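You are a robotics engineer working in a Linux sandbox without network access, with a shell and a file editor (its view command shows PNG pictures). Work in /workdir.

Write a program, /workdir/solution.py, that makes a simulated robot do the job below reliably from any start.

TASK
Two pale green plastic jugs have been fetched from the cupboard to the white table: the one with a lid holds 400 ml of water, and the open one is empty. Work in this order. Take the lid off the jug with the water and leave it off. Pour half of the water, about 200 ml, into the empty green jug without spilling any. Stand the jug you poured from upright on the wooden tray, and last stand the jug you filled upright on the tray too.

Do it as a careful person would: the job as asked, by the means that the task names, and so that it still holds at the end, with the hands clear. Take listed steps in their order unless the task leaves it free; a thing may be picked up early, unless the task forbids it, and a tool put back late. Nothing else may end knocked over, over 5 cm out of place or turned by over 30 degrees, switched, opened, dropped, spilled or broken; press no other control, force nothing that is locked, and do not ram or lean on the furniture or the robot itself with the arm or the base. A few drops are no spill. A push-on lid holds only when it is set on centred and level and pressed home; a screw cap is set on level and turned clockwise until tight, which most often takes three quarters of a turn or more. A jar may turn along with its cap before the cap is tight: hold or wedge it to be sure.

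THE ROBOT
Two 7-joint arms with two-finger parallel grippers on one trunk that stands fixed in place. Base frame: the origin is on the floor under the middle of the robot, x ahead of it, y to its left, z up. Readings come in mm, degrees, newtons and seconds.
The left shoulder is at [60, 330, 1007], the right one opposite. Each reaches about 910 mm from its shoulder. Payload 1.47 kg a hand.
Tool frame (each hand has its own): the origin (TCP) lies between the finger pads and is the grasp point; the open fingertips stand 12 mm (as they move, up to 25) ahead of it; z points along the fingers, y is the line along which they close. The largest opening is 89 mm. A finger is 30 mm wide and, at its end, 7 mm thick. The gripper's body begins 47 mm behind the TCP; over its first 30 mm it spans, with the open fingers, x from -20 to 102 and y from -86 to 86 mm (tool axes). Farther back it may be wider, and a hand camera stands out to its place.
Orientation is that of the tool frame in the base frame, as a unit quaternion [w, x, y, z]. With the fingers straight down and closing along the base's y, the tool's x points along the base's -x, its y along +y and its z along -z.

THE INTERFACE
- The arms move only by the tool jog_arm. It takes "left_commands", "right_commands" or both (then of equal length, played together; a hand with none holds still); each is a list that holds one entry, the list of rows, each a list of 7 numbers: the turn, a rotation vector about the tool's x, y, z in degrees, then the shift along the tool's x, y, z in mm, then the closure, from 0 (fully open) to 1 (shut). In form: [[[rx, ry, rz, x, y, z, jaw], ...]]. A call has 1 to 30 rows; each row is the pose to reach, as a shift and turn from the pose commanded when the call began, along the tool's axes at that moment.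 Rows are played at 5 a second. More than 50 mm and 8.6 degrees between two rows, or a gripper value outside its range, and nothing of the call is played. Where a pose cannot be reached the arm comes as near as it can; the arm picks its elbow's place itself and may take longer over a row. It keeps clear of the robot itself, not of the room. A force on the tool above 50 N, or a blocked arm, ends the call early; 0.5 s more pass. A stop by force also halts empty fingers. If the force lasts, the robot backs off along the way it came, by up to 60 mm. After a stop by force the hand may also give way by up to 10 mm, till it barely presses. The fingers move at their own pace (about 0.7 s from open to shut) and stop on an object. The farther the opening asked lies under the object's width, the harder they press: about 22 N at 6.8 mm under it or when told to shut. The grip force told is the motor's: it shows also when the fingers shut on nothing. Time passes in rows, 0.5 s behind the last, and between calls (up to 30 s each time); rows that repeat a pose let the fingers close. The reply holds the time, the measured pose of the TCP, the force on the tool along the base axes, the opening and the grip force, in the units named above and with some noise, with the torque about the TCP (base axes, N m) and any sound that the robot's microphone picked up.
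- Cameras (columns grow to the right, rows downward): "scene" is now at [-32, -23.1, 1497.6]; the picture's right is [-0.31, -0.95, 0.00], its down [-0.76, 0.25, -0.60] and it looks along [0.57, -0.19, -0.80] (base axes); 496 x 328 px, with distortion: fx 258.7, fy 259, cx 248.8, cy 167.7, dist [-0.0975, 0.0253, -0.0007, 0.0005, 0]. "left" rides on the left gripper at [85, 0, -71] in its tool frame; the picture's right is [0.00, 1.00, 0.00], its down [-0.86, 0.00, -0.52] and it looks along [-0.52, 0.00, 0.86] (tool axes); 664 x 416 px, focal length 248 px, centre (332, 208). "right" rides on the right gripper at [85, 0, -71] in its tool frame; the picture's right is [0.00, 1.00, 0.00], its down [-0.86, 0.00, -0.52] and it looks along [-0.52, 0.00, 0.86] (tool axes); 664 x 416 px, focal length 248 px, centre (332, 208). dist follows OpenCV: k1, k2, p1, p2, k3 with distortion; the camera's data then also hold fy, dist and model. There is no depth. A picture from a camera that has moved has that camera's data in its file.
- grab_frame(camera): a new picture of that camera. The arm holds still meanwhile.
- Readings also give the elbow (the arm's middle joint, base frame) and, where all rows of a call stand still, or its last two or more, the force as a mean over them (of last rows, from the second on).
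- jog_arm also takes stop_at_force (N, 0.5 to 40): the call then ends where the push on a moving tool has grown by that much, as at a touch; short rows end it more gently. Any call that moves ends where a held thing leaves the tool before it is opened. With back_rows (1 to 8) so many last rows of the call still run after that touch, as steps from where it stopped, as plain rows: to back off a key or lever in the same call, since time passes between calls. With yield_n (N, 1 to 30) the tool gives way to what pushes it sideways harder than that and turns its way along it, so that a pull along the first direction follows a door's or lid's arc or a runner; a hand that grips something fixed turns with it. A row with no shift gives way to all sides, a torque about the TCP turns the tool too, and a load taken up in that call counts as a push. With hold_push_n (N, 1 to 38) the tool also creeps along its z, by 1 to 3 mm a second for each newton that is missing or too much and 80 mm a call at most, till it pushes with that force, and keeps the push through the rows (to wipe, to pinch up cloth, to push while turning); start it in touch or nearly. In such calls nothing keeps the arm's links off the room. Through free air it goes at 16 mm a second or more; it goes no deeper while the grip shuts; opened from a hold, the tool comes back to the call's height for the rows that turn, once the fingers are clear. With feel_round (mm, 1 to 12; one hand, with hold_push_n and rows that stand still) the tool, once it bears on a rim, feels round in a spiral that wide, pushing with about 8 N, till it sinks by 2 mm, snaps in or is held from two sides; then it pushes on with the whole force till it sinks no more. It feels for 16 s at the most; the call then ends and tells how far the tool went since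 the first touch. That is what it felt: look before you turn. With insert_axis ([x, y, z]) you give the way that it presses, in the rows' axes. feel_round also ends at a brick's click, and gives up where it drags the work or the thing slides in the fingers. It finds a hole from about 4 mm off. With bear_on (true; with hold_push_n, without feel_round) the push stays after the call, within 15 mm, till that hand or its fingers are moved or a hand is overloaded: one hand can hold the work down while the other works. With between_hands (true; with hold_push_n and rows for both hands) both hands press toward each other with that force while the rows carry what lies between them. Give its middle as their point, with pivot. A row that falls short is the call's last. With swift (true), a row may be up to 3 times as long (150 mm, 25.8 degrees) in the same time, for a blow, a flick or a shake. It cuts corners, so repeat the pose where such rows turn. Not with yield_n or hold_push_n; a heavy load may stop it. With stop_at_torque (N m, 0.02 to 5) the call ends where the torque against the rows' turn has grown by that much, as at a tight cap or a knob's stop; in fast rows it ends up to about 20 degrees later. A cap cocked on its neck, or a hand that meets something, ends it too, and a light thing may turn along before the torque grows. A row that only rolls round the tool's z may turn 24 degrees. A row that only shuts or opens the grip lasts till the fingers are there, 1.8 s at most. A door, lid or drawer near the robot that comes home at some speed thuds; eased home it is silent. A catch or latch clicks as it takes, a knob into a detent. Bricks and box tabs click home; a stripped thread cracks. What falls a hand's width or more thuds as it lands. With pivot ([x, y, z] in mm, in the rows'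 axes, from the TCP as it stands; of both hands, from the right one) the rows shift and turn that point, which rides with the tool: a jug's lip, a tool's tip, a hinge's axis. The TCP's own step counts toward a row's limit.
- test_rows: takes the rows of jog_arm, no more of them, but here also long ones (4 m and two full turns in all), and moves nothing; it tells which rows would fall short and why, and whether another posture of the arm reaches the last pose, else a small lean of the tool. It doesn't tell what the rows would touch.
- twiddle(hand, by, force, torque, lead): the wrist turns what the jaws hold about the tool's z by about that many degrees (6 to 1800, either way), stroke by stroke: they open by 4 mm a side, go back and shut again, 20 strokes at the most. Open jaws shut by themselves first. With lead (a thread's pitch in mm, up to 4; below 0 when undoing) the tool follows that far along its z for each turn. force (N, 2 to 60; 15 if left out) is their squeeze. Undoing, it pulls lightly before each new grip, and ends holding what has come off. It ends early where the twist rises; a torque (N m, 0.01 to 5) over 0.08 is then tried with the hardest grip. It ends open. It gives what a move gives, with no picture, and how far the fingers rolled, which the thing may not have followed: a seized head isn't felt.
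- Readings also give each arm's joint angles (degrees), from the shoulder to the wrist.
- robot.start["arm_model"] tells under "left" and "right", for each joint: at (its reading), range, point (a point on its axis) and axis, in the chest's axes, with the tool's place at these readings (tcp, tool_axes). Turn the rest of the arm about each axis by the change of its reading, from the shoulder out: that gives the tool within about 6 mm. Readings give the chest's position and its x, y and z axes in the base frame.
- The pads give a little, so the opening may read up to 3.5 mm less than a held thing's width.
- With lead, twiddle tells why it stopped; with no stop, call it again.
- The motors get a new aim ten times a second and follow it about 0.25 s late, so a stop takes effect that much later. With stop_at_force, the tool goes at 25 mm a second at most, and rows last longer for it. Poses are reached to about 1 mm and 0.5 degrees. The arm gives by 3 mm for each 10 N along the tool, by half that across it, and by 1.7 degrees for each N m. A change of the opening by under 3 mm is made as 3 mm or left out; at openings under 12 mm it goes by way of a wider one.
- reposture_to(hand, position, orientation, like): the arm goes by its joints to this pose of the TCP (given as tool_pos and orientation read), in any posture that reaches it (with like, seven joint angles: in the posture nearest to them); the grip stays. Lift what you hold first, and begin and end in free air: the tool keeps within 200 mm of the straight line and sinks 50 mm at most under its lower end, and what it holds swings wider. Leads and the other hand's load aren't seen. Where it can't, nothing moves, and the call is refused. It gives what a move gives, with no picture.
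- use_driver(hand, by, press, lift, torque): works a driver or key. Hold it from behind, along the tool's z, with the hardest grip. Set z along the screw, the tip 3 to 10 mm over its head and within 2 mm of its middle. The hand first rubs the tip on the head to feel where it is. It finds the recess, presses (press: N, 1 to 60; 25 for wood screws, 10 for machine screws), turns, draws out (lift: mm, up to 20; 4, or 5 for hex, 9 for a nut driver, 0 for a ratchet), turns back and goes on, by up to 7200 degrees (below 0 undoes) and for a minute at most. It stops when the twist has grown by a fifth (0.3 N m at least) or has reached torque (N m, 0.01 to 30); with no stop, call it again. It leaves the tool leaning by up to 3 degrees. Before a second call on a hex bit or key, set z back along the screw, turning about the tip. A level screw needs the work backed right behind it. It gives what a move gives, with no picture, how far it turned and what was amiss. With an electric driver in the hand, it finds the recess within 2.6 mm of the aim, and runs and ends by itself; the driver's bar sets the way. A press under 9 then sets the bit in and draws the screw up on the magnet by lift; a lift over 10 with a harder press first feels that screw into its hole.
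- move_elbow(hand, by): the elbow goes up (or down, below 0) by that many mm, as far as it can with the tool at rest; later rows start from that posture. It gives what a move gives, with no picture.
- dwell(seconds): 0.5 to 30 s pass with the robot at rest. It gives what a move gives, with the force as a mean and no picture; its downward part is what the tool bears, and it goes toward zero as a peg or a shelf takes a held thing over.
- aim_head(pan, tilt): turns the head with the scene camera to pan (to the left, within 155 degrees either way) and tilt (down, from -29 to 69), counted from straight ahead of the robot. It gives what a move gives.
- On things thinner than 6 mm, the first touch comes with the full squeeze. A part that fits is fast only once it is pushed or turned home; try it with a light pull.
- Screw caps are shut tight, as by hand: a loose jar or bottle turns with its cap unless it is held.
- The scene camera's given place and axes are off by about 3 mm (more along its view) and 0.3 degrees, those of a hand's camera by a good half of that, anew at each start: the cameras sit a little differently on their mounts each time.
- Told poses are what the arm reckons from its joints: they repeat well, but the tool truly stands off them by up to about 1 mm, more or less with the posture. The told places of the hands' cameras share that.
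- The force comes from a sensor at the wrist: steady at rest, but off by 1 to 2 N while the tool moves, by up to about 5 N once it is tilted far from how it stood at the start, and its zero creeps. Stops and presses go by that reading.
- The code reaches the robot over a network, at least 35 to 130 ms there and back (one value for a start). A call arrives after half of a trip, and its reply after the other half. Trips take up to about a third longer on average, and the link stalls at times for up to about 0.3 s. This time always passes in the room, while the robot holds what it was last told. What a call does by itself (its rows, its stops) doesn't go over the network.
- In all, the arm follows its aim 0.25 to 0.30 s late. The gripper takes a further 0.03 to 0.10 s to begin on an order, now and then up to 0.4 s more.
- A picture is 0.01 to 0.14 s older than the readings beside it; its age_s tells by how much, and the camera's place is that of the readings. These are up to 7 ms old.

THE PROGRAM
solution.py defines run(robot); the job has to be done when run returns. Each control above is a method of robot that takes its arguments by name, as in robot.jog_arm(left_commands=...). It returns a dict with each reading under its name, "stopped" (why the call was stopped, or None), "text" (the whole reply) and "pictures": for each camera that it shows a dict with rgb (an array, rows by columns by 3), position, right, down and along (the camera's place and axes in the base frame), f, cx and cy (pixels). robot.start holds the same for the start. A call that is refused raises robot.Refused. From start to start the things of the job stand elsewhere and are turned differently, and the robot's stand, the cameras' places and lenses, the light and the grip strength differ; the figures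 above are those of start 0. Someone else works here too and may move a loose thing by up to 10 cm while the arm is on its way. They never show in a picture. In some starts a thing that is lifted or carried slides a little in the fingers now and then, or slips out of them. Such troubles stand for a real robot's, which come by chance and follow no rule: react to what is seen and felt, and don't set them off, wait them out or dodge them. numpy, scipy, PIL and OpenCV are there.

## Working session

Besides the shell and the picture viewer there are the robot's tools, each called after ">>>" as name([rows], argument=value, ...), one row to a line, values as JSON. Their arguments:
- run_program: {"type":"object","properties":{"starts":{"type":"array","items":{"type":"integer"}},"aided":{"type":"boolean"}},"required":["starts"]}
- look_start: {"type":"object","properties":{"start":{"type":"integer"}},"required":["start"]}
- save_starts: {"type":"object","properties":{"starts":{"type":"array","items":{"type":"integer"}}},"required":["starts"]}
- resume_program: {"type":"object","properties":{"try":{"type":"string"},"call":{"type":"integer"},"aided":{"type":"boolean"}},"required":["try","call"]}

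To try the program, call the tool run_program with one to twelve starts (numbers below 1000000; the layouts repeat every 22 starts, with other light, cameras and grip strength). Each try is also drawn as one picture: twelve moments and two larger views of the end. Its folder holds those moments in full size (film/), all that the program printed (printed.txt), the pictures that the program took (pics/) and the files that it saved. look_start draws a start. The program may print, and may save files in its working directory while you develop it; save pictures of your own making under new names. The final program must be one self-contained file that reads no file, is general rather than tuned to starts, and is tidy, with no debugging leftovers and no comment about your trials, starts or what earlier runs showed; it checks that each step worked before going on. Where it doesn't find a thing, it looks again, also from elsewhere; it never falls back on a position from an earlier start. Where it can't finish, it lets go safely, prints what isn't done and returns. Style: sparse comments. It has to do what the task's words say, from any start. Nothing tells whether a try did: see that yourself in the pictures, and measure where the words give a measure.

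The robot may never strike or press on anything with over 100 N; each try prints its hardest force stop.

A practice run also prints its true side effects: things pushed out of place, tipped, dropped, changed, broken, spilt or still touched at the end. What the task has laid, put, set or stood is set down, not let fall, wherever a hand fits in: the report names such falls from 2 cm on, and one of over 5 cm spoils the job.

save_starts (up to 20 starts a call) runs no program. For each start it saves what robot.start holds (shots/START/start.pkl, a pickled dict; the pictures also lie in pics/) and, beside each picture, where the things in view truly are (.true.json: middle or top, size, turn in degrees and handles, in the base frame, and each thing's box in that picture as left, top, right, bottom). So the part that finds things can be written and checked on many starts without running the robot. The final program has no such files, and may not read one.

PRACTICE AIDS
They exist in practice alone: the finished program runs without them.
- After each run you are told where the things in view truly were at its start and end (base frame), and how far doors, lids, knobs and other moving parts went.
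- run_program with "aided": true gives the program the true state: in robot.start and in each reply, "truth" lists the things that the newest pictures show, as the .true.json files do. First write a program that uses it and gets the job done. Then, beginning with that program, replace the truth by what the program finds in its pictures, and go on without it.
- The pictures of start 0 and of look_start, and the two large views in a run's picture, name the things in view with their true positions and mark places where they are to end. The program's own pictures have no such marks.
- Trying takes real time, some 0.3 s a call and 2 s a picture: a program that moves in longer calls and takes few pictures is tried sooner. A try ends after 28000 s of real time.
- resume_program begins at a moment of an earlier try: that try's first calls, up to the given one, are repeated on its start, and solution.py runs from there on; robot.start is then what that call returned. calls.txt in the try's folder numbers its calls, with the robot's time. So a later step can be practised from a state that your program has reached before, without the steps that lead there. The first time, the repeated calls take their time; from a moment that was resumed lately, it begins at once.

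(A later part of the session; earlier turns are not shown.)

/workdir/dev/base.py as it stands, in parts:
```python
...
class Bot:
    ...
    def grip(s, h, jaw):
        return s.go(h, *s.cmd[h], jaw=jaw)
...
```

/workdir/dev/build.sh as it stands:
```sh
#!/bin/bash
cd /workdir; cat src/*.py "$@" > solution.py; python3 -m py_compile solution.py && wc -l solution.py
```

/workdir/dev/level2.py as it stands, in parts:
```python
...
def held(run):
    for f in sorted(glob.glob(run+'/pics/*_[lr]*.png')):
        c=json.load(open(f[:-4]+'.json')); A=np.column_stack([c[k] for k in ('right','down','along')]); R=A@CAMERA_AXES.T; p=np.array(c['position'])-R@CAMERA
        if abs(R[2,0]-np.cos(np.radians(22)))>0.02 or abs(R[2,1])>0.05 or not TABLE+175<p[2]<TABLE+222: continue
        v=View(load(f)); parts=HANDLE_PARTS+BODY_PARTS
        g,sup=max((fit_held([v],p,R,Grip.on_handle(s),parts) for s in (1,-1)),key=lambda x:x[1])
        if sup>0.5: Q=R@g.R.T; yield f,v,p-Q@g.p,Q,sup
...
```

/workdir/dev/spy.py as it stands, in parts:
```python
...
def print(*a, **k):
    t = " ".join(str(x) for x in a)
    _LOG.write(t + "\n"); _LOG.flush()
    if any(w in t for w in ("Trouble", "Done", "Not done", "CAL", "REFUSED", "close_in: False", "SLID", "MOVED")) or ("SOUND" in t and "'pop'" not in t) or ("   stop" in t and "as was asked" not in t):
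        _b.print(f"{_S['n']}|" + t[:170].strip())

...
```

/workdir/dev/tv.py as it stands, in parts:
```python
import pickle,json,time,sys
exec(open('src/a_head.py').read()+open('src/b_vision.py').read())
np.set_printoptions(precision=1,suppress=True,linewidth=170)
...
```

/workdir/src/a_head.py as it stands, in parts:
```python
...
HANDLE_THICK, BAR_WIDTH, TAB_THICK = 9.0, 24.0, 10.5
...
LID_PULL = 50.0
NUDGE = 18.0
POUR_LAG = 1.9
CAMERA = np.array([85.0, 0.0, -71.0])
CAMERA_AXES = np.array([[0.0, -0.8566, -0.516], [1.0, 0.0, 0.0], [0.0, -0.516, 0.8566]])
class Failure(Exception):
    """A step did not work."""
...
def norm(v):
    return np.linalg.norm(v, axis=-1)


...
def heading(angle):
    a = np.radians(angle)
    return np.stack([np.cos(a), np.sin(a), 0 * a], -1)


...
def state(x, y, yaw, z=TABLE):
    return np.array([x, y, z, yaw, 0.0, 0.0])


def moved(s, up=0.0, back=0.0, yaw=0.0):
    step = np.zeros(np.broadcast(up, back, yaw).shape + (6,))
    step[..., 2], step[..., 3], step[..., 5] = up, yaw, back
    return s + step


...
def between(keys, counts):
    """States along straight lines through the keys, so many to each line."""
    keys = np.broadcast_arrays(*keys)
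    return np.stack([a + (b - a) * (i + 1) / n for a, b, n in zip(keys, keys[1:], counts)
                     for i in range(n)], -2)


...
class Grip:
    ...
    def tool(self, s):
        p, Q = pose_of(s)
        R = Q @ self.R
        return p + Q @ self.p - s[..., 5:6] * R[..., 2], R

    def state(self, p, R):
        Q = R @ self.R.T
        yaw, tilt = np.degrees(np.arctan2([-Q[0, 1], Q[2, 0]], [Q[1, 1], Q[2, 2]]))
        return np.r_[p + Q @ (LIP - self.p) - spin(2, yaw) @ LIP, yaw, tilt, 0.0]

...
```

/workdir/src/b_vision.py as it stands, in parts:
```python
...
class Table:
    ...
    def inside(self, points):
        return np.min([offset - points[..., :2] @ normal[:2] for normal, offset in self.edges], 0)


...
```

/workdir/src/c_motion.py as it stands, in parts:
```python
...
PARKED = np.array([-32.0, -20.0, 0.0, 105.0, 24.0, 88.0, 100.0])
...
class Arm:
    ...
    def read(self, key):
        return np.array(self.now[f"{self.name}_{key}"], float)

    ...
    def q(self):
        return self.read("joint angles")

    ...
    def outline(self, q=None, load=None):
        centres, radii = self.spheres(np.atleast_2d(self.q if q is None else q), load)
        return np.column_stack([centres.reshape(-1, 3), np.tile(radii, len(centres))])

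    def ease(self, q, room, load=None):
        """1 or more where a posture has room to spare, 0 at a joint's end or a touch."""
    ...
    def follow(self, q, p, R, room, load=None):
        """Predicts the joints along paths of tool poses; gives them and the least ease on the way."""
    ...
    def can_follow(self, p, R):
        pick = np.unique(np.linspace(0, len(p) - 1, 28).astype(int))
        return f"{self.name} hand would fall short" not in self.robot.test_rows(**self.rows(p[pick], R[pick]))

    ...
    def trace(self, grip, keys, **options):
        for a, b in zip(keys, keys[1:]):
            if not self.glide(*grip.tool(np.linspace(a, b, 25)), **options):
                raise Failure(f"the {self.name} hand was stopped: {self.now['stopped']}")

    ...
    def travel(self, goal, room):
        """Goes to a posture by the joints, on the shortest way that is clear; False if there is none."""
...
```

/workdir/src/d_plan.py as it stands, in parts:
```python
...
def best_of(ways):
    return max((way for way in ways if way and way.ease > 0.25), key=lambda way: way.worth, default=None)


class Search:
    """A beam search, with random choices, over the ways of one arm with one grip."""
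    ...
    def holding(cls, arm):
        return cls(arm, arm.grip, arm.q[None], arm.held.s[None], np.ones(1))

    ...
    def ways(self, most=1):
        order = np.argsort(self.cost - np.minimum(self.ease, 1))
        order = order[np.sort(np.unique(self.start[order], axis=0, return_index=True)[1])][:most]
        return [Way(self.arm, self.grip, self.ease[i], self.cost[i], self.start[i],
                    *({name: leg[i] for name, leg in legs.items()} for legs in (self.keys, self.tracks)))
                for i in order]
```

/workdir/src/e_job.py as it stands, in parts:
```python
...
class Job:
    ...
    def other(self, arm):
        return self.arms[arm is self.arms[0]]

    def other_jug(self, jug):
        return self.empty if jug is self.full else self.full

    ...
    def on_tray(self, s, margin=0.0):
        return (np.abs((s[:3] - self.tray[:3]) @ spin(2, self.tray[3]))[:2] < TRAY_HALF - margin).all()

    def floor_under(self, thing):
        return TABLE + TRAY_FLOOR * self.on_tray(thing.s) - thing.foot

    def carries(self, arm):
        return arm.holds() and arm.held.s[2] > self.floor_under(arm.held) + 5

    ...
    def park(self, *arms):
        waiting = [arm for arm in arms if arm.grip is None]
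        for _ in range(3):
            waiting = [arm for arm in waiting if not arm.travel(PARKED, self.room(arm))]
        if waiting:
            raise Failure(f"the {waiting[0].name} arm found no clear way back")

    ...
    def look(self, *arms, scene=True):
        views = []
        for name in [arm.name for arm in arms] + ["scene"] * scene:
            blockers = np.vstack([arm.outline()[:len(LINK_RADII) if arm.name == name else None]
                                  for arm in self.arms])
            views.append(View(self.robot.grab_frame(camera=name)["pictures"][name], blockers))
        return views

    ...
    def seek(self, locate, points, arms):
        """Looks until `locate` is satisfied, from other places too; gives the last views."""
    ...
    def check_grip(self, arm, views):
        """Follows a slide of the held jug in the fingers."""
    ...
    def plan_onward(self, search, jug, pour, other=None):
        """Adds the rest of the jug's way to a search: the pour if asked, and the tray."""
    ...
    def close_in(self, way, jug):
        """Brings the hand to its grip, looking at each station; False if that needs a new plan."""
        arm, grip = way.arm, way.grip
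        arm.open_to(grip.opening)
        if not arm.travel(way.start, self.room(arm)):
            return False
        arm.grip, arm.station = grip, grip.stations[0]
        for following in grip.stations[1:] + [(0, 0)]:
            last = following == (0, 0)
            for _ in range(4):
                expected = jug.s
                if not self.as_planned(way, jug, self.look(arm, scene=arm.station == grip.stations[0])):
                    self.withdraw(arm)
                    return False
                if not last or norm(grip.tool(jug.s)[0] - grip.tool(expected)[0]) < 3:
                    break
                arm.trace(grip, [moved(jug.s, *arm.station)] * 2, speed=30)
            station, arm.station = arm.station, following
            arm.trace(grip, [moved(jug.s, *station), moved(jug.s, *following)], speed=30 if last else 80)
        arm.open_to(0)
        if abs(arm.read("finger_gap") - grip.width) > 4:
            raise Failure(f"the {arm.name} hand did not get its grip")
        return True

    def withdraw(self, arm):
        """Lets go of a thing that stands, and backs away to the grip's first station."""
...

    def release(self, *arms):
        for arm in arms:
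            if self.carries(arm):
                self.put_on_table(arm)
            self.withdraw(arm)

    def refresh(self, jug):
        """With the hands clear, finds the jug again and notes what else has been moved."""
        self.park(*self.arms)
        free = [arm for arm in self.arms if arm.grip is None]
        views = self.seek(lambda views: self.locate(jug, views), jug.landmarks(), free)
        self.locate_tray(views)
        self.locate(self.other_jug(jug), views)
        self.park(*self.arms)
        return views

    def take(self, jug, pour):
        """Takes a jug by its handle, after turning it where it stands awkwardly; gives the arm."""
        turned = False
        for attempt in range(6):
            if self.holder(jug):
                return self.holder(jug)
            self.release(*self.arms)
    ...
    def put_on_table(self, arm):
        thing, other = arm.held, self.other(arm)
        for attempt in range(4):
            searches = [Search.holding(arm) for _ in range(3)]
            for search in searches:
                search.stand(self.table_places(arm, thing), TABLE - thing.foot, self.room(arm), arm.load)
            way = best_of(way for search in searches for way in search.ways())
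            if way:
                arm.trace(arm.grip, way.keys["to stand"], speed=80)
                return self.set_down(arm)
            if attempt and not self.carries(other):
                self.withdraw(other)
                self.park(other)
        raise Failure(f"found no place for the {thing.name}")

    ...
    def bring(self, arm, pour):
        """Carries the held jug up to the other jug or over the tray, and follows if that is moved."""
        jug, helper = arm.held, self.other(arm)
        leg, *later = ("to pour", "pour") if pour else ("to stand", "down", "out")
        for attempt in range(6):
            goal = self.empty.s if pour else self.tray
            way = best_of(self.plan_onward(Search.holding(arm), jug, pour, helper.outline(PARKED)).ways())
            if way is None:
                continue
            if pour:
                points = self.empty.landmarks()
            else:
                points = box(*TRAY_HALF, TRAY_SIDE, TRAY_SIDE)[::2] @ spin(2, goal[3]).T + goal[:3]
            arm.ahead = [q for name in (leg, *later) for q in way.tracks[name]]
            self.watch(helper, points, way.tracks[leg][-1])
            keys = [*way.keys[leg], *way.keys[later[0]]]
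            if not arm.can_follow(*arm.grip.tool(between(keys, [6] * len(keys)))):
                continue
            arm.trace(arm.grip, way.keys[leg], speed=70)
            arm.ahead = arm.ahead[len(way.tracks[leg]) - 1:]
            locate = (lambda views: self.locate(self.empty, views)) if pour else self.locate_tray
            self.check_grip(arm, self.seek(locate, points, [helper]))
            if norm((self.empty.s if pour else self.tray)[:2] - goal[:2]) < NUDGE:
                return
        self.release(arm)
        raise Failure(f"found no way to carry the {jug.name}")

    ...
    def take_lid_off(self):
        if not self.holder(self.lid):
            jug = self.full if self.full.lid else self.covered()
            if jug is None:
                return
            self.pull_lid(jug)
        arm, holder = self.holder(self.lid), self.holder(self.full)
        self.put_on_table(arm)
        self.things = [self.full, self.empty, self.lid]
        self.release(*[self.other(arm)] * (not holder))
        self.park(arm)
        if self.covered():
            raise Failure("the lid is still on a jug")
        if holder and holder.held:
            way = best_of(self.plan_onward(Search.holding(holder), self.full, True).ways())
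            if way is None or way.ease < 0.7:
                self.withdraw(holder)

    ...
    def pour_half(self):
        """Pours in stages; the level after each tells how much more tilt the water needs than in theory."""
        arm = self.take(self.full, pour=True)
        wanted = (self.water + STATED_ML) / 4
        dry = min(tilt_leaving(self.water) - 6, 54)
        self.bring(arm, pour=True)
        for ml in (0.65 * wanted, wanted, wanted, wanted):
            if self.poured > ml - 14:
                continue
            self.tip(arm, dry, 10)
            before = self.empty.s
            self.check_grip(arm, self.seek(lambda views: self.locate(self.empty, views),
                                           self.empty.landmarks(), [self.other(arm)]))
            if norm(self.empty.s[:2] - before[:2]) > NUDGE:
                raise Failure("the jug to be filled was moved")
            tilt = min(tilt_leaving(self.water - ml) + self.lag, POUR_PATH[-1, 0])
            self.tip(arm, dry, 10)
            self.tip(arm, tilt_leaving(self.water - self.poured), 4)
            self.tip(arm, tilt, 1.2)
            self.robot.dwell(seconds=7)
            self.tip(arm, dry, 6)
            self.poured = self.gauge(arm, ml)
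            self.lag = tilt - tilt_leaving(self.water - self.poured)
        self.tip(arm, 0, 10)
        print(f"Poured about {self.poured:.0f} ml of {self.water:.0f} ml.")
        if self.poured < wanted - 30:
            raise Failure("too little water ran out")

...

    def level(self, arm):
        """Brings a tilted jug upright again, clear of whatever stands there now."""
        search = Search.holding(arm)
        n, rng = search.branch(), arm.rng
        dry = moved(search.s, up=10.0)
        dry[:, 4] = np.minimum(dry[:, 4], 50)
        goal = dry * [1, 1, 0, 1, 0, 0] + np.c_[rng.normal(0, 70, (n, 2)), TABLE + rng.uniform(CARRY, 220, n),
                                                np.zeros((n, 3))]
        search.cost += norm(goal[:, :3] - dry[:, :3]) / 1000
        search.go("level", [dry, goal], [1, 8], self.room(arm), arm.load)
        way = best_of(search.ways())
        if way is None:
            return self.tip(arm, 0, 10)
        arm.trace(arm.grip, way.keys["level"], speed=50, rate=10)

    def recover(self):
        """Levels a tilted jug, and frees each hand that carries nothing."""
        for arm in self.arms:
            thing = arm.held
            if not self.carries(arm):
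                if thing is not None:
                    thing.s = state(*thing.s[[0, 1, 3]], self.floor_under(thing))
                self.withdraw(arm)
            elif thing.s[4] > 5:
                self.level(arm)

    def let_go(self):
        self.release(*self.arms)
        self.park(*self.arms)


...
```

>>> run_program(starts=[80,81,82,83,84,85,86,87], aided=true)

```text
start 80: the program ran to its end; ended at 411 s after 201 calls; force stops 0; side effects: none; picture: runs/034_start80/film.png
truly, at the start (base frame, mm): jug middle [478.0, -212.0, 797.0], turned 36.0 degrees; jug middle [465.0, 11.0, 797.0], turned 106.0 degrees; tray top [739.0, 20.0, 719.0], turned -90.0 degrees; jug lid middle [467.0, -196.0, 882.0], turned 36.0 degrees
truly, at the end (base frame, mm): jug middle [745.0, -85.0, 806.0], turned 37.0 degrees; jug middle [750.0, 134.0, 806.0], turned 144.0 degrees; tray top [739.0, 20.0, 719.0], turned -90.0 degrees
14|MOVED fake [ 43.5 -78.8]
18|MOVED full jug by [-44.  78.] True err [ 0.7  0.6 -0.5] yaw 1 tilt 0
19|[19 67s] close_in: False r+0 e1.00 c0.11 ['in', 'turn', 'out'] yaw -54 gap 52.0 0.1 F [-0.3  0.2 -0.1]
63|MOVED fake [34.3 61. ]
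74|MOVED empty jug by [-34.5 -63. ] True err [ 1.5  0.4 -0.5] yaw 0 tilt 0
96|Trouble: fake: moved during the pour
120|MOVED fake [47.8 14.6]
129|MOVED tray by [-46.5 -14. ] err [1.3 5.6] 0
129|[129 285s] check_grip: SLID [ 93.   -9.1 127. ] fit [ 0. -1.  8.] [0.  0.5 0. ] sup 0.89 [779.4 -44.6 790.9 -50.2   0.    0. ] err [2.9 1.4 2.4] yaw -0 tilt 2
138|[138 296s] check_grip: SLID [ 93.   -9.1 127. ] fit [0. 0. 0.] [0. 0. 0.] sup 0.85 [740.3 -69.4 799.  -51.    0.    0. ] err [2.6 1.5 3.5] yaw -0 tilt 1
155|MOVED fake [72.7 53. ]
160|MOVED empty jug by [-68. -54.] True err [ 1.9  1.1 -0.5] yaw -1 tilt 0
161|[161 339s] close_in: False l-1 e1.00 c0.16 ['in', 'to stand', 'down', 'out'] yaw 14 gap 24.4 0.0 F [ 0.6 -0.3 -2.1]
173|CAL filled jug holds 194; poured 208; water 400; lag 1.5
201|Done.

start 81: the program ran to its end; ended at 438 s after 222 calls; force stops 0; side effects: none; picture: runs/034_start81/film.png
truly, at the start (base frame, mm): jug middle [520.0, -331.0, 797.0], turned -30.0 degrees; jug middle [520.0, -70.0, 797.0], turned 19.0 degrees; tray top [770.0, -164.0, 719.0], turned -90.0 degrees; jug lid middle [530.0, -314.0, 882.0], turned -30.0 degrees
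truly, at the end (base frame, mm): jug middle [740.0, -71.0, 806.0], turned -92.0 degrees; jug middle [709.0, -249.0, 806.0], turned -33.0 degrees; tray top [770.0, -164.0, 719.0], turned -90.0 degrees
14|MOVED fake [-66.9  60.2]
19|MOVED full jug by [ 66. -58.] True err [ 0.5  1.7 -0.5] yaw 0 tilt 0
20|[20 66s] close_in: False r+0 e1.00 c0.10 ['in', 'turn', 'out'] yaw -120 gap 51.9 0.0 F [-0.5  0.2  0.1]
77|MOVED fake [-12.8 -68.8]
88|MOVED empty jug by [12.5 69. ] True err [-0.1  1.7 -0.5] yaw -0 tilt 0
111|Trouble: fake: moved during the pour
135|MOVED fake [-41.5 -28. ]
145|MOVED tray by [38. 32.] err [-3.5  1. ] 0
175|MOVED fake [-86.3  25.5]
179|MOVED empty jug by [ 87. -26.] True err [ 2.2 -0.8 -0.5] yaw 0 tilt 0
180|[180 369s] close_in: False r+0 e1.00 c0.06 ['in', 'turn', 'out'] yaw -70 gap 52.3 0.0 F [-0.3  0.4 -0.3]
192|CAL filled jug holds 197; poured 199; water 406; lag 2.0
222|Done.

start 82: the program ran to its end; ended at 165 s after 72 calls; force stops 0; side effects: jug is still touched; picture: runs/034_start82/film.png
truly, at the start (base frame, mm): jug middle [540.0, -248.0, 797.0], turned 131.0 degrees; jug middle [573.0, 32.0, 797.0], turned -91.0 degrees; tray top [820.0, -76.0, 719.0], turned -90.0 degrees; jug lid middle [525.0, -261.0, 882.0], turned 131.0 degrees
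truly, at the end (base frame, mm): jug middle [696.0, 37.0, 879.0], turned 90.0 degrees; jug middle [568.0, 38.0, 798.0], turned -73.0 degrees; tray top [820.0, -76.0, 719.0], turned -90.0 degrees; wooden tray middle [820.0, -76.0, 741.0], turned -90.0 degrees; tumbler middle [1030.0, 24.0, 756.0], turned -90.0 degrees; plastic cup middle [1070.0, -86.0, 760.0], turned -10.0 degrees; plastic cup middle [1040.0, -186.0, 760.0], turned -50.0 degrees; measuring jug middle [1180.0, 108.0, 782.0], turned 10.0 degrees; jug lid middle [701.0, -359.0, 736.0], turned -167.0 degrees
14|MOVED fake [55.4 70.9]
19|MOVED full jug by [-53.5 -71. ] True err [ 0.1  1.2 -0.5] yaw 2 tilt 0
20|[20 66s] close_in: False r+0 e0.99 c0.20 ['in', 'turn', 'out'] yaw 43 gap 52.0 0.0 F [-0.1 -0.1  0.1]
64|MOVED fake [-70.   -0.3]
72|MOVED empty jug by [63.  15.5] True err [-0.9  5.3 -1.5] yaw -2 tilt 8
72|Trouble: found no place for the full jug
72|Trouble: found no place for the full jug
72|Trouble: found no place for the full jug
72|Trouble: found no place for the full jug
72|Trouble: found no place for the full jug
72|Not done: pour half of the water; stand the jug poured from on the tray; stand the filled jug on the tray.

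start 83: the program ran to its end; ended at 449 s after 218 calls; force stops 0; side effects: none; picture: runs/034_start83/film.png
truly, at the start (base frame, mm): jug middle [457.0, -271.0, 797.0], turned 170.0 degrees; jug middle [472.0, -84.0, 797.0], turned 115.0 degrees; tray top [770.0, -155.0, 719.0], turned -90.0 degrees; jug lid middle [454.0, -290.0, 882.0], turned 170.0 degrees
truly, at the end (base frame, mm): jug middle [761.0, -57.0, 806.0], turned -92.0 degrees; jug middle [784.0, -262.0, 806.0], turned 62.0 degrees; tray top [770.0, -155.0, 719.0], turned -90.0 degrees
11|MOVED fake [ 16.3 -88.5]
15|MOVED full jug by [-15.5  88. ] True err [-3.9  0.5 -0.5] yaw 10 tilt 0
16|[16 59s] close_in: False r+0 e1.00 c0.03 ['in', 'turn', 'out'] yaw 85 gap 52.1 0.1 F [-0.1  0.5 -0.2]
79|MOVED fake [29.2 63.6]
89|MOVED empty jug by [-34. -49.] True err [ 0.   2.3 -0.5] yaw 0 tilt 0
111|Trouble: fake: moved during the pour
135|MOVED fake [38.8 31.5]
144|MOVED tray by [-35. -35.] err [1.8 5.5] 0
172|MOVED fake [ 71.7 -54.4]
177|MOVED empty jug by [-70.  54.] True err [-0.3  1.6 -0.5] yaw 2 tilt 0
178|[178 378s] close_in: False r+1 e1.00 c0.16 ['in', 'to stand', 'down', 'out'] yaw 8 gap 24.4 0.0 F [-1.2 -0.6 -2.4]
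190|CAL filled jug holds 191; poured 191; water 409; lag 2.4
218|Done.

start 84: the program ran to its end; ended at 465 s after 237 calls; force stops 0; side effects: none; picture: runs/034_start84/film.png
truly, at the start (base frame, mm): jug middle [520.0, -341.0, 797.0], turned -30.0 degrees; jug middle [530.0, -94.0, 797.0], turned -9.0 degrees; tray top [770.0, -174.0, 719.0], turned -90.0 degrees; jug lid middle [530.0, -324.0, 882.0], turned -30.0 degrees
truly, at the end (base frame, mm): jug middle [753.0, -275.0, 806.0], turned -136.0 degrees; jug middle [764.0, -81.0, 806.0], turned -24.0 degrees; tray top [770.0, -174.0, 719.0], turned -90.0 degrees
13|MOVED fake [ 21.  -87.5]
18|MOVED full jug by [-22.5  88. ] True err [ 2.8 -0.4 -0.5] yaw 0 tilt 0
19|[19 64s] close_in: False r+0 e1.00 c0.08 ['in', 'turn', 'out'] yaw -120 gap 52.0 0.1 F [-0.2 -0.4  0.2]
64|stop 64 jog_arm stopped in row 7 (right hand): the held thing left the tool; the commanded pose is now the measured one [-0.4, -0.1, 0.2] [0.2, -0.3, 0.2]
64|Trouble: the lid slipped out of the fingers
67|Trouble: the left arm fell short of its way
68|Trouble: the lid slipped out of the fingers
94|MOVED fake [-67.4  19.1]
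104|MOVED empty jug by [ 69.5 -21. ] True err [ 0.1 -1.7 -0.5] yaw 0 tilt 0
104|[104 227s] check_grip: SLID [ 93.    9.1 127.5] fit [ 0. -2. 11.] [0.  4.5 0. ] sup 0.79 [ 324.1 -115.8  778.1 -156.     0.     0. ] err [-0.7  1.3  1.6] yaw 1 tilt 2
113|[113 240s] check_grip: SLID [ 93.   11.6 130.5] fit [0.  2.5 3. ] [ 0.  -2.5  0. ] sup 0.80 [ 385.4 -112.1  787.5 -166.2   -0.     0. ] err [ 2.5 -3.8 -1. ] yaw 1 tilt 3
117|[117 247s] check_grip: SLID [ 93.   11.6 130.5] fit [ 0.  -0.5  1. ] [ 0.  -0.5  0. ] sup 0.87 [ 459.   -92.9  748.7 -166.2   54.     0. ] err [-0.3 -0.8 -1.3] yaw 1 tilt
126|Trouble: fake: moved during the pour
137|[137 289s] check_grip: SLID [ 93.   23.6 133. ] fit [ 0.  12.   2.5] [0.  6.5 0. ] sup 0.81 [ 380.3  -89.6  784.6 -168.9    0.     0. ] err [-0.8  8.7 -0.9] yaw 0 tilt 5
141|[141 297s] check_grip: SLID [ 93.   23.6 133. ] fit [0.  2.5 1. ] [0.  0.5 0. ] sup 0.89 [ 458.7  -89.9  748.7 -168.9   54.     0. ] err [ 1.9 -3.1  0.7] yaw -1 tilt 53
150|MOVED fake [-47.7  15.1]
161|MOVED tray by [ 41. -13.] err [-1.2  0.1] 0
161|[161 344s] check_grip: SLID [ 93.   27.1 133.5] fit [0.  3.5 0.5] [0. 2. 0.] sup 0.83 [ 732.2 -242.7  797.5  131.    -0.     0. ] err [3.4 1.  3. ] yaw 0 tilt 2
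170|[170 353s] check_grip: SLID [ 93.   27.1 133.5] fit [0.  0.  0.5] [0. 0. 0.] sup 0.80 [ 768.8 -288.9  799.   136.1    0.     0. ] err [ 1.8 -1.4  2.5] yaw 0 tilt 0
188|MOVED fake [ 0.9 90. ]
193|MOVED empty jug by [ -4. -88.] True err [ 1.5  1.8 -0.5] yaw 0 tilt 0
194|[194 395s] close_in: False r+1 e1.00 c0.20 ['in', 'to stand', 'down', 'out'] yaw -100 gap 24.0 0.1 F [-1.7  1.7 -0.2]
206|CAL filled jug holds 185; poured 192; water 397; lag 2.2
237|Done.

start 85: the program ran to its end; ended at 195 s after 88 calls; force stops 0; side effects: jug is still touched; picture: runs/034_start85/film.png
truly, at the start (base frame, mm): jug middle [499.0, -229.0, 797.0], turned -12.0 degrees; jug middle [513.0, 15.0, 797.0], turned 180.0 degrees; tray top [770.0, -75.0, 719.0], turned -90.0 degrees; jug lid middle [503.0, -210.0, 882.0], turned -12.0 degrees
truly, at the end (base frame, mm): jug middle [410.0, -69.0, 870.0], turned -37.0 degrees; jug middle [513.0, 15.0, 797.0], turned 180.0 degrees; tray top [770.0, -75.0, 719.0], turned -90.0 degrees; jug lid middle [600.0, -339.0, 736.0], turned -91.0 degrees
14|MOVED fake [  2.3 -90. ]
18|MOVED full jug by [-1.  90.5] True err [ 1.2  3.  -0.5] yaw 0 tilt 0
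19|[19 64s] close_in: False r+0 e1.00 c0.05 ['in', 'turn', 'out'] yaw -101 gap 51.8 0.1 F [ 0.  -0.2  0. ]
76|MOVED fake [ 4.6 69.8]
86|MOVED empty jug by [ -5. -67.] True err [-0.6  1.8 -0.5] yaw -1 tilt 0
88|Trouble: found no place for the full jug
88|Trouble: found no place for the full jug
88|Trouble: found no place for the full jug
88|Trouble: found no place for the full jug
88|Trouble: found no place for the full jug
88|Not done: pour half of the water; stand the jug poured from on the tray; stand the filled jug on the tray.

start 86: the program ran to its end; ended at 423 s after 201 calls; force stops 0; side effects: none; picture: runs/034_start86/film.png
truly, at the start (base frame, mm): jug middle [515.0, -268.0, 797.0], turned -60.0 degrees; jug middle [549.0, 4.0, 797.0], turned 55.0 degrees; tray top [820.0, -119.0, 719.0], turned -90.0 degrees; jug lid middle [532.0, -258.0, 882.0], turned -60.0 degrees
truly, at the end (base frame, mm): jug middle [834.0, -26.0, 806.0], turned -72.0 degrees; jug middle [834.0, -228.0, 806.0], turned 51.0 degrees; tray top [820.0, -119.0, 719.0], turned -90.0 degrees
14|MOVED fake [ 66.2 -60.9]
15|[15 61s] close_in: False l+1 e0.83 c0.66 ['in'] yaw -152 gap 23.5 0.0 F [-0.1  0.2 -0.1]
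18|MOVED full jug by [-66.5  61. ] True err [ 2.1  1.8 -0.5] yaw -2 tilt 0
59|MOVED fake [-56.1  41.8]
70|MOVED empty jug by [ 54.5 -45.5] True err [-2.7  1.6 -0.5] yaw 0 tilt 0
79|[79 185s] check_grip: SLID [ 93.   -5.1 123.5] fit [0.  1.  8.5] [0. 1. 0.] sup 0.70 [ 454.4 -114.8  781.4 -119.9    0.     0. ] err [-2.3  1.3  1.9] yaw 0 tilt 2
83|[83 193s] check_grip: SLID [ 93.   -5.1 123.5] fit [ 0. -1.  0.] [ 0.  -1.5  0. ] sup 0.64 [ 492.8  -48.5  748.7 -119.9   54.     0. ] err [-4.1  1.3  1.7] yaw -2 tilt 53
92|Trouble: fake: moved during the pour
104|[104 236s] check_grip: SLID [ 93.   -5.1 123.5] fit [0. 0. 0.] [ 0.  -0.5  0. ] sup 0.71 [ 431.3  -98.1  790.  -131.2    0.     0. ] err [-3.5  1.2  2.5] yaw -0 tilt 3
108|[108 244s] check_grip: SLID [ 93.   -3.6 123.5] fit [0.  1.5 0. ] [ 0.  -2.5  0. ] sup 0.75 [ 479.6  -36.7  748.7 -129.1   54.     0. ] err [-3.   2.4  1.8] yaw -0 tilt 5
117|MOVED fake [-49.9   2.8]
126|MOVED tray by [45.5 -5.5] err [-1.9  1.8] 0
126|[126 287s] check_grip: SLID [ 93.   -5.6 127.5] fit [ 0. -2.  4.] [0.  4.5 0. ] sup 0.82 [ 737.7 -190.5  794.4 -127.2    0.     0. ] err [ 2.9 -1.   2.9] yaw -0 tilt 4
136|[136 302s] check_grip: SLID [ 93.   -5.6 127.5] fit [ 0. -1.  0.] [0. 2. 0.] sup 0.83 [ 848.1  -12.2  799.  -160.2   -0.     0. ] err [-2.3  4.1  4.5] yaw -0 tilt 1
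154|MOVED fake [-45.5 -77.6]
159|MOVED empty jug by [42.5 76.5] True err [-1.6  2.1 -0.5] yaw 0 tilt 0
160|[160 350s] close_in: False r+1 e1.00 c0.22 ['in', 'to stand', 'down', 'out'] yaw -34 gap 24.4 0.1 F [ 0.1 -0.2  0.6]
172|CAL filled jug holds 191; poured 196; water 412; lag 2.2
201|Done.

start 87: the program ran to its end; ended at 350 s after 162 calls; force stops 0; side effects: jug is still touched; picture: runs/034_start87/film.png
truly, at the start (base frame, mm): jug middle [426.0, -287.0, 797.0], turned -36.0 degrees; jug middle [423.0, 69.0, 797.0], turned -75.0 degrees; tray top [678.0, -30.0, 719.0], turned -90.0 degrees; jug lid middle [437.0, -271.0, 882.0], turned -36.0 degrees
truly, at the end (base frame, mm): jug middle [768.0, -135.0, 878.0], turned 30.0 degrees; jug middle [423.0, 69.0, 797.0], turned -75.0 degrees; tray top [678.0, -30.0, 719.0], turned -90.0 degrees; plastic cup middle [898.0, -140.0, 760.0], turned -50.0 degrees; plastic cup middle [918.0, -240.0, 760.0], turned -90.0 degrees; plastic cup middle [928.0, -40.0, 760.0], turned -10.0 degrees; wooden tray middle [678.0, -30.0, 741.0], turned -90.0 degrees; jug lid middle [660.0, -382.0, 736.0], turned 66.0 degrees; tumbler middle [888.0, 70.0, 756.0], turned -90.0 degrees; tumbler middle [1068.0, 0.0, 756.0], turned -90.0 degrees; measuring jug middle [1038.0, 154.0, 782.0], turned 10.0 degrees
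13|MOVED fake [ 46.3 -77.2]
17|MOVED full jug by [-46.5  78.5] True err [-0.2 -1.5 -0.5] yaw 0 tilt 0
18|[18 59s] close_in: False r+0 e1.00 c0.16 ['in', 'turn', 'out'] yaw -126 gap 52.1 0.0 F [-0.1 -0.1  0.1]
92|MOVED fake [19.7 67.2]
102|MOVED empty jug by [-17. -72.] True err [ 0.6 -0.9 -0.5] yaw -3 tilt 0
125|Trouble: fake: moved during the pour
149|MOVED fake [49.9 -2.9]
158|MOVED tray by [-49.5   1.5] err [-1.1 -1.9] 0
158|[158 335s] check_grip: SLID [ 93.   -9.6 127. ] fit [0.  0.5 5. ] [0.  0.5 0. ] sup 0.87 [ 758.5 -117.6  793.9  -60.6    0.     0. ] err [ 0.1 -0.6  3.4] yaw -1 tilt 1
162|Trouble: found no place for the full jug
162|Trouble: found no place for the full jug
162|Trouble: found no place for the full jug
162|Trouble: found no place for the full jug
162|Trouble: found no place for the full jug
162|Not done: stand the jug poured from on the tray; stand the filled jug on the tray.
```

```bash
cd /workdir; sed -n 25,50p runs/034_start84/log.txt | cut -c1-250; sed -n 58,72p runs/034_start84/calls.txt; python3 - <<'E'
import re,glob,numpy as np
for f in sorted(glob.glob('runs/0[12]*/log.txt')+glob.glob('runs/03[012]*/log.txt')):
    t=open(f).read(); k=t.find('Poured'); t=t[:k] if k>0 else t
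    P=np.array([m.split()[:2] for m in re.findall(r'locate: empty jug True \dv \[([^\]]*)\]',t)],float)
    if len(P) and np.ptp(P,axis=0).max()>18: print(f,np.ptp(P,axis=0))
E
```

```text
[42 115s] locate: full jug True 2v [ 530.  -323.  -148.5] err [-0.6 -0.2 -0.5] yaw 0 tilt 0
[44 118s] locate: full jug True 1v [ 529.5 -323.  -146. ] err [-0.6 -0.9 -0.5] yaw 3 tilt 0
   water_in full jug 400 from 289
[46 120s] locate: full jug True 1v [ 529.5 -323.  -147. ] err [-0.8 -0.6 -0.5] yaw 2 tilt 0
[48 123s] close_in: True l+1 e1.00 c0.89 ['in'] yaw -150 gap 8.8 28.0 F [0.  0.2 0.1]
   repost 51 right [-74.3  -5.8  72.4 109.7   5.9  72.2 -36.8] off [ 5.1  1.2 -4.4  0.  -1.4 -0.2  1.2]
[53 129s] locate: empty jug True 2v [531.  -72.5 -98.5] err [-1.9  2.2 -0.5] yaw 0 tilt 0
[53 129s] locate: full jug True 2v [ 527.  -320.5 -146.5] err [-1.2  0.7 -0.5] yaw 0 tilt 0
   tab -2.0
[55 132s] locate: full jug True 1v [ 528.  -320.5 -147. ] err [-0.3  0.9 -0.5] yaw 0 tilt 0
   tab -4.0
   SOUND 57 {'heard': 'pop'}
[57 135s] close_in: True r+0 e0.96 c0.82 ['in', 'pull', 'to stand', 'down', 'out'] yaw -147 gap 10.3 28.1 F [ 0.1 -0.9  0.8]
[58 136s] downward: right -0.94 z 710.0
[61 145s] downward: right -0.07 z 760.0
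   stop 64 jog_arm stopped in row 7 (right hand): the held thing left the tool; the commanded pose is now the measured one [-0.4, -0.1, 0.2] [0.2, -0.3, 0.2]
Trouble: the lid slipped out of the fingers
Trouble: the left arm fell short of its way
Trouble: the lid slipped out of the fingers
[80 180s] locate: full jug True 3v [ 531.5 -322.5 -147. ] err [ 3.2 -1.1 -0.5] yaw 0 tilt 0
[80 180s] locate_tray: True [ 775.  -178.     0.5] err [ 5. -4.] 0
[80 180s] locate: empty jug True 3v [536.5 -73.  -98.5] err [ 3.6  1.7 -0.5] yaw 0 tilt 0
   lid_colour 0.06
   lid_colour 0.07
   lid at [511.4 119.1 710. ] expected [501.4 119.1]
[83 180s] locate: full jug True 3v [ 532.5 -323.  -148. ] err [ 4.  -1.3 -0.5] yaw -1 tilt 0
58 135.9 s dwell
59 140.1 s jog_arm
60 144.3 s jog_arm
61 145.3 s dwell
62 148.0 s jog_arm
63 154.2 s jog_arm
64 156.1 s jog_arm
65 157.1 s jog_arm
66 159.2 s jog_arm
67 160.8 s jog_arm
68 164.1 s jog_arm
69 165.3 s jog_arm
70 168.1 s jog_arm
71 170.6 s reposture_to
72 172.4 s reposture_to
```

View /workdir/runs/034_start84/film.png

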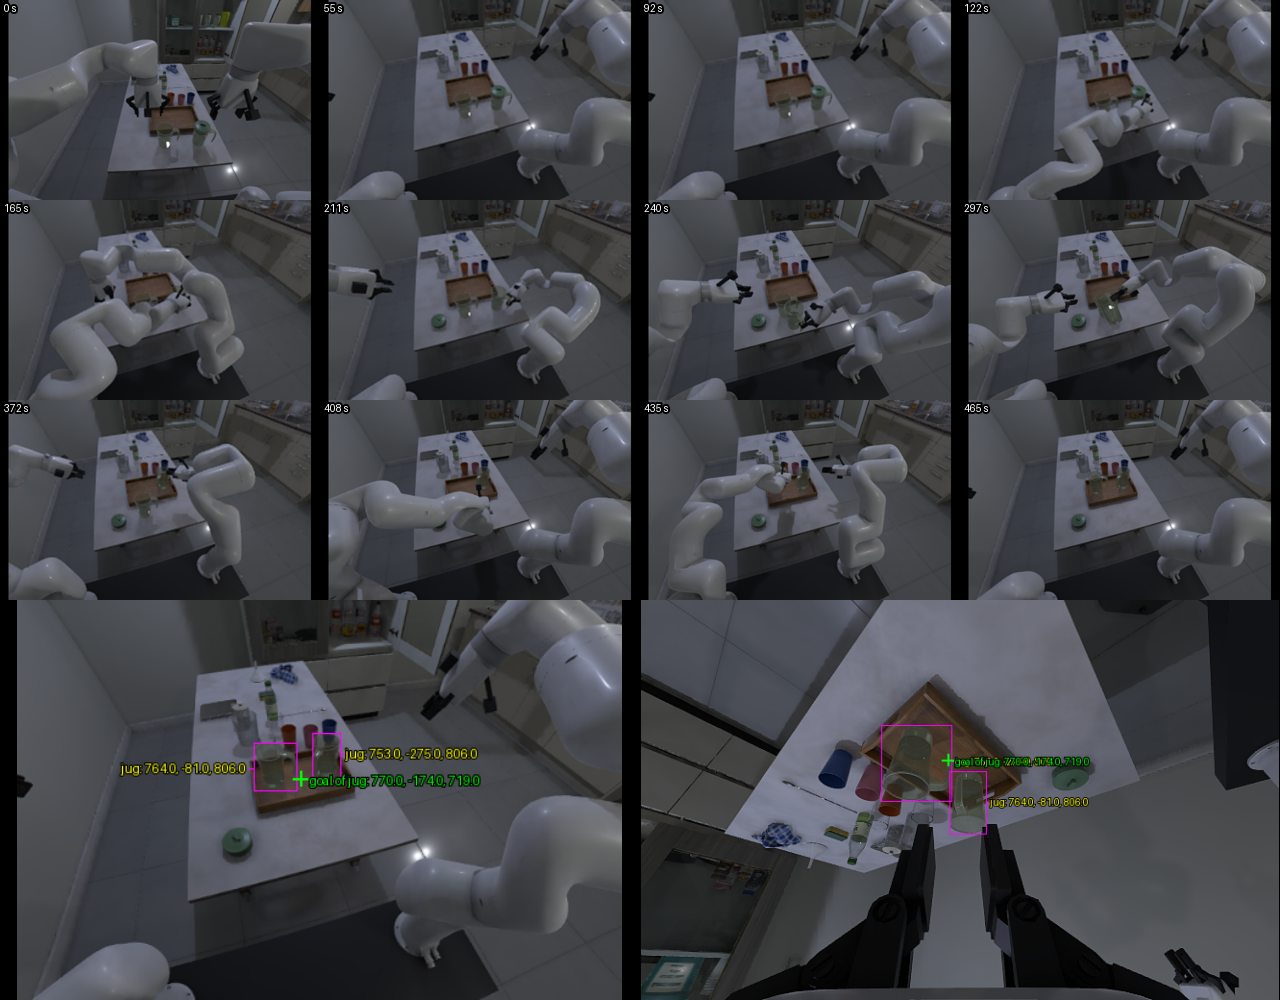

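```bash
cd /workdir; grep -h "check_grip" runs/0[23]*/log.txt | sed 's/.*check_grip: \(SLID \)\?\[ *93\. *//; s/\].*//' | awk '{y=$1<0?-$1:$1; print int(y/3)*3}' | sort -n | uniq -c
cp -r src dev/src_034; python3 - <<'E'
p='src/e_job.py'; s=open(p).read()
def rep(a,b):
    global s
    assert s.count(a)==1,(s.count(a),a); s=s.replace(a,b)
rep('''    def release(self, *arms):
        for arm in arms:
            if self.carries(arm):
                self.put_on_table(arm)
            self.withdraw(arm)
''','''    def release(self, *arms):
        """Frees the hands and takes them away; one that holds a handle lies lowest and goes last."""
        for arm in sorted(arms, key=lambda arm: arm.grip is not None and arm.grip.width == HANDLE_THICK):
            if self.carries(arm):
                self.put_on_table(arm)
            self.withdraw(arm)
            arm.travel(PARKED, self.room(arm))

    def get_clear(self, arm):
        """Brings the held thing upright and into free air, if it is tilted or something has come close."""
        room, s, n = self.room(arm), arm.held.s, 300
        if s[4] < 5 and arm.ease(arm.q[None], room, arm.load)[0] > 0.8:
            return
        dry = np.r_[moved(s, up=10.0)[:4], min(s[4], 50), 0]
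        steps = np.c_[arm.rng.normal(0, 70, (n, 2)), arm.rng.uniform(20, 140, n), arm.rng.normal(0, 15, n)]
        goals = np.c_[dry[:4] + steps, np.zeros((n, 2))]
        track, worst = arm.follow(np.tile(arm.q, (n, 1)), *arm.grip.tool(between([s, dry, goals], [1, 10])),
                                  room, arm.load)
        merit = (2 * np.minimum(worst, 0.6) + np.minimum(arm.ease(track[:, -1], room, arm.load), 1)
                 - norm(steps) / 500 - (room.table.inside(goals) < 60))
        arm.trace(arm.grip, [s, dry, goals[merit.argmax()]], speed=50, rate=10)
''')
rep('''                self.withdraw(arm)
                self.park(arm)
            if way and self.close_in''','''                self.release(arm)
            if way and self.close_in''')
rep('''            if attempt and not self.carries(other):
                self.withdraw(other)
                self.park(other)
''','''            self.get_clear(arm)
            if attempt and not self.carries(other):
                self.release(other)
''')
rep('''        leg, *later = ("to pour", "pour") if pour else ("to stand", "down", "out")
        for attempt in range(6):
            goal = self.empty.s if pour else self.tray
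            way = best_of(self.plan_onward(Search.holding(arm), jug, pour, helper.outline(PARKED)).ways())
            if way is None:
                continue
''','''        leg, *later = ("to pour", "pour") if pour else ("to stand", "down", "out")
        locate = (lambda views: self.locate(self.empty, views)) if pour else self.locate_tray

        def place():
            return self.empty.s if pour else self.tray

        for attempt in range(8):
            goal = place()
            way = best_of(self.plan_onward(Search.holding(arm), jug, pour, helper.outline(PARKED)).ways())
            if way is None:
                if self.carries(arm):
                    self.get_clear(arm)
                continue
''')
rep('''            keys = [*way.keys[leg], *way.keys[later[0]]]
            if not arm.can_follow(*arm.grip.tool(between(keys, [6] * len(keys)))):
                continue
            arm.trace(arm.grip, way.keys[leg], speed=70)
            arm.ahead = arm.ahead[len(way.tracks[leg]) - 1:]
            locate = (lambda views: self.locate(self.empty, views)) if pour else self.locate_tray
            self.check_grip(arm, self.seek(locate, points, [helper]))
            if norm((self.empty.s if pour else self.tray)[:2] - goal[:2]) < NUDGE:
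                return
''','''            locate(self.look(helper))
            keys = [*way.keys[leg], *way.keys[later[0]]]
            path = arm.grip.tool(between(keys, [6] * len(keys)))
            if norm(place()[:2] - goal[:2]) > NUDGE or not arm.can_follow(*path):
                continue
            arm.trace(arm.grip, way.keys[leg], speed=70)
            arm.ahead = arm.ahead[len(way.tracks[leg]) - 1:]
            self.check_grip(arm, self.seek(locate, points, [helper]))
            if norm(place()[:2] - goal[:2]) < NUDGE:
                return
''')
rep('''        self.release(*[self.other(arm)] * (not holder))
        self.park(arm)
''','''        self.release(*[arm] if holder else self.arms)
        self.park(arm)
''')
rep('''                raise Failure("the jug to be filled was moved")
''','''                raise Failure("the jug to be filled was moved")
            if abs(arm.grip.p[1]) > FINGERTIPS:
                self.get_clear(arm)
                self.release(arm)
                raise Failure("the jug slid to the fingertips and has to be taken anew")
''')
i=s.index('    def level(self, arm):'); j=s.index('    def let_go(self):')
s=s[:i]+'''    def recover(self):
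        """Brings what is carried into free air, and frees the other hands."""
        for arm in self.arms:
            if self.carries(arm):
                self.get_clear(arm)
            elif arm.held is not None:
                thing, arm.held = arm.held, None
                thing.s = state(*thing.s[[0, 1, 3]], self.floor_under(thing))
        self.release(*[arm for arm in self.arms if arm.held is None])

'''+s[j:]
open(p,'w').write(s)
p='src/a_head.py'; s=open(p).read()
rep('NUDGE = 18.0\n','NUDGE = 18.0\nFINGERTIPS = 21.0\n')
open(p,'w').write(s)
E
sed -n '/def take(self/,/def put_on_table/p' src/e_job.py
```

```text
      3 0
     60 3
    112 6
     76 9
      1 12
      2 15
      3 18
      2 21
      2 27
    def take(self, jug, pour):
        """Takes a jug by its handle, after turning it where it stands awkwardly; gives the arm."""
        turned = False
        for attempt in range(6):
            if self.holder(jug):
                return self.holder(jug)
            self.release(*self.arms)
            self.refresh(jug)
            way = self.plan_taking(jug, pour, False)
            if way is None or (way.ease < 0.7 and not turned):
                way = best_of([way, self.plan_taking(jug, pour, True)])
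            if way and way.turn:
                if not self.close_in(way.turn, jug):
                    continue
                arm, (first, last) = way.turn.arm, way.turn.keys["turn"]
                arm.held, turned = jug, True
                arm.trace(arm.grip, [jug.s, moved(jug.s, yaw=last[3] - first[3] - wrap(jug.s[3] - first[3]))])
                self.release(arm)
            if way and self.close_in(way, jug):
                way.arm.held = jug
        raise Failure(f"found no way to take the {jug.name}")

    def put_on_table(self, arm):
```

```bash
cd /workdir; python3 - <<'E'
p='src/e_job.py'; s=open(p).read()
a='''                self.release(arm)
            if way and self.close_in'''
assert s.count(a)==1
s=s.replace(a,'''                self.withdraw(arm)
                self.park(arm)
            if way and self.close_in''')
open(p,'w').write(s)
E
cat > dev/fake.py <<'E'

# fake displacements: the belief is shifted, so the real thing seems to have been moved
_F = {"rng": np.random.default_rng(), "done": set(), "blind": False}
def _once(k):
    if k in _F["done"]: return False
    _F["done"].add(k); return True
def _off(d, j=None, jug=None):
    for _ in range(100):
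        o = np.r_[d * heading(_F["rng"].uniform(0, 360))[:2], 0, 0, 0, 0]
        if jug is None or (norm((jug.s + o - j.other_jug(jug).s)[:2]) > 150 and not j.on_tray(jug.s + o, -70) and j.table.inside(jug.s + o) > 60): break
    print(f"   MOVED fake {o[:2]}"); return o
_br = Job.bring
def _br2(j, arm, pour):
    if pour and _once("pour"): j.empty.s = j.empty.s + _off(40, j, j.empty); _F["blind"] = True
    if not pour and _once("tray"): j.tray = j.tray + np.r_[50, 0, 0, 0, 0, 0]; _F["blind"] = True
    return _br(j, arm, pour)
Job.bring = _br2
_l3, _t3 = Job.locate, Job.locate_tray
Job.locate = lambda j, jug, v: _F["blind"] or _l3(j, jug, v)
Job.locate_tray = lambda j, v: _F["blind"] or _t3(j, v)
_tc = Arm.trace
def _tc2(a, *r, **k):
    _F["blind"] = False; return _tc(a, *r, **k)
Arm.trace = _tc2
_ga = Job.gauge
def _ga2(j, arm, ml):
    global FINGERTIPS
    o = _ga(j, arm, ml)
    if _once("mid"): FINGERTIPS = -1
    return o
Job.gauge = _ga2
_gc = Job.get_clear
def _gc2(j, arm):
    global FINGERTIPS
    FINGERTIPS = 21
    e = lambda: arm.ease(arm.q[None], j.room(arm), arm.load)[0]
    b, s = e(), arm.held.s.copy(); _gc(j, arm); print(f"   CAL get_clear {b:.2f} -> {e():.2f} by {arm.held.s - s}")
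Job.get_clear = _gc2
E
dev/build.sh dev/spy.py dev/fake.py
```

```text
1648 solution.py
```

>>> run_program(starts=[87], aided=true)

```text
start 87: the program ran to its end; ended at 472 s after 269 calls; force stops 0; side effects: none; picture: runs/035_start87/film.png
truly, at the start (base frame, mm): jug middle [426.0, -287.0, 797.0], turned -36.0 degrees; jug middle [423.0, 69.0, 797.0], turned -75.0 degrees; tray top [678.0, -30.0, 719.0], turned -90.0 degrees; jug lid middle [437.0, -271.0, 882.0], turned -36.0 degrees
truly, at the end (base frame, mm): jug middle [687.0, 69.0, 806.0], turned 66.0 degrees; jug middle [661.0, -116.0, 806.0], turned -96.0 degrees; tray top [678.0, -30.0, 719.0], turned -90.0 degrees
84|MOVED fake [-18.6 -35.4]
97|MOVED empty jug by [22. 31.] True err [ 1.5 -1.1 -0.5] yaw -1 tilt 0
127|CAL get_clear 1.19 -> 1.26 by [ 46.   -2.9  46.    9.8 -54.    0. ]
141|Trouble: the jug slid to the fingertips and has to be taken anew
199|MOVED tray by [-49.   3.] err [ 0. -2.] 0
201|CAL get_clear -0.91 -> 1.45 by [-45.1   8.3  46.7  -7.4   0.    0. ]
239|CAL filled jug holds 191; poured 198; water 393; lag 2.3
269|Done.
```

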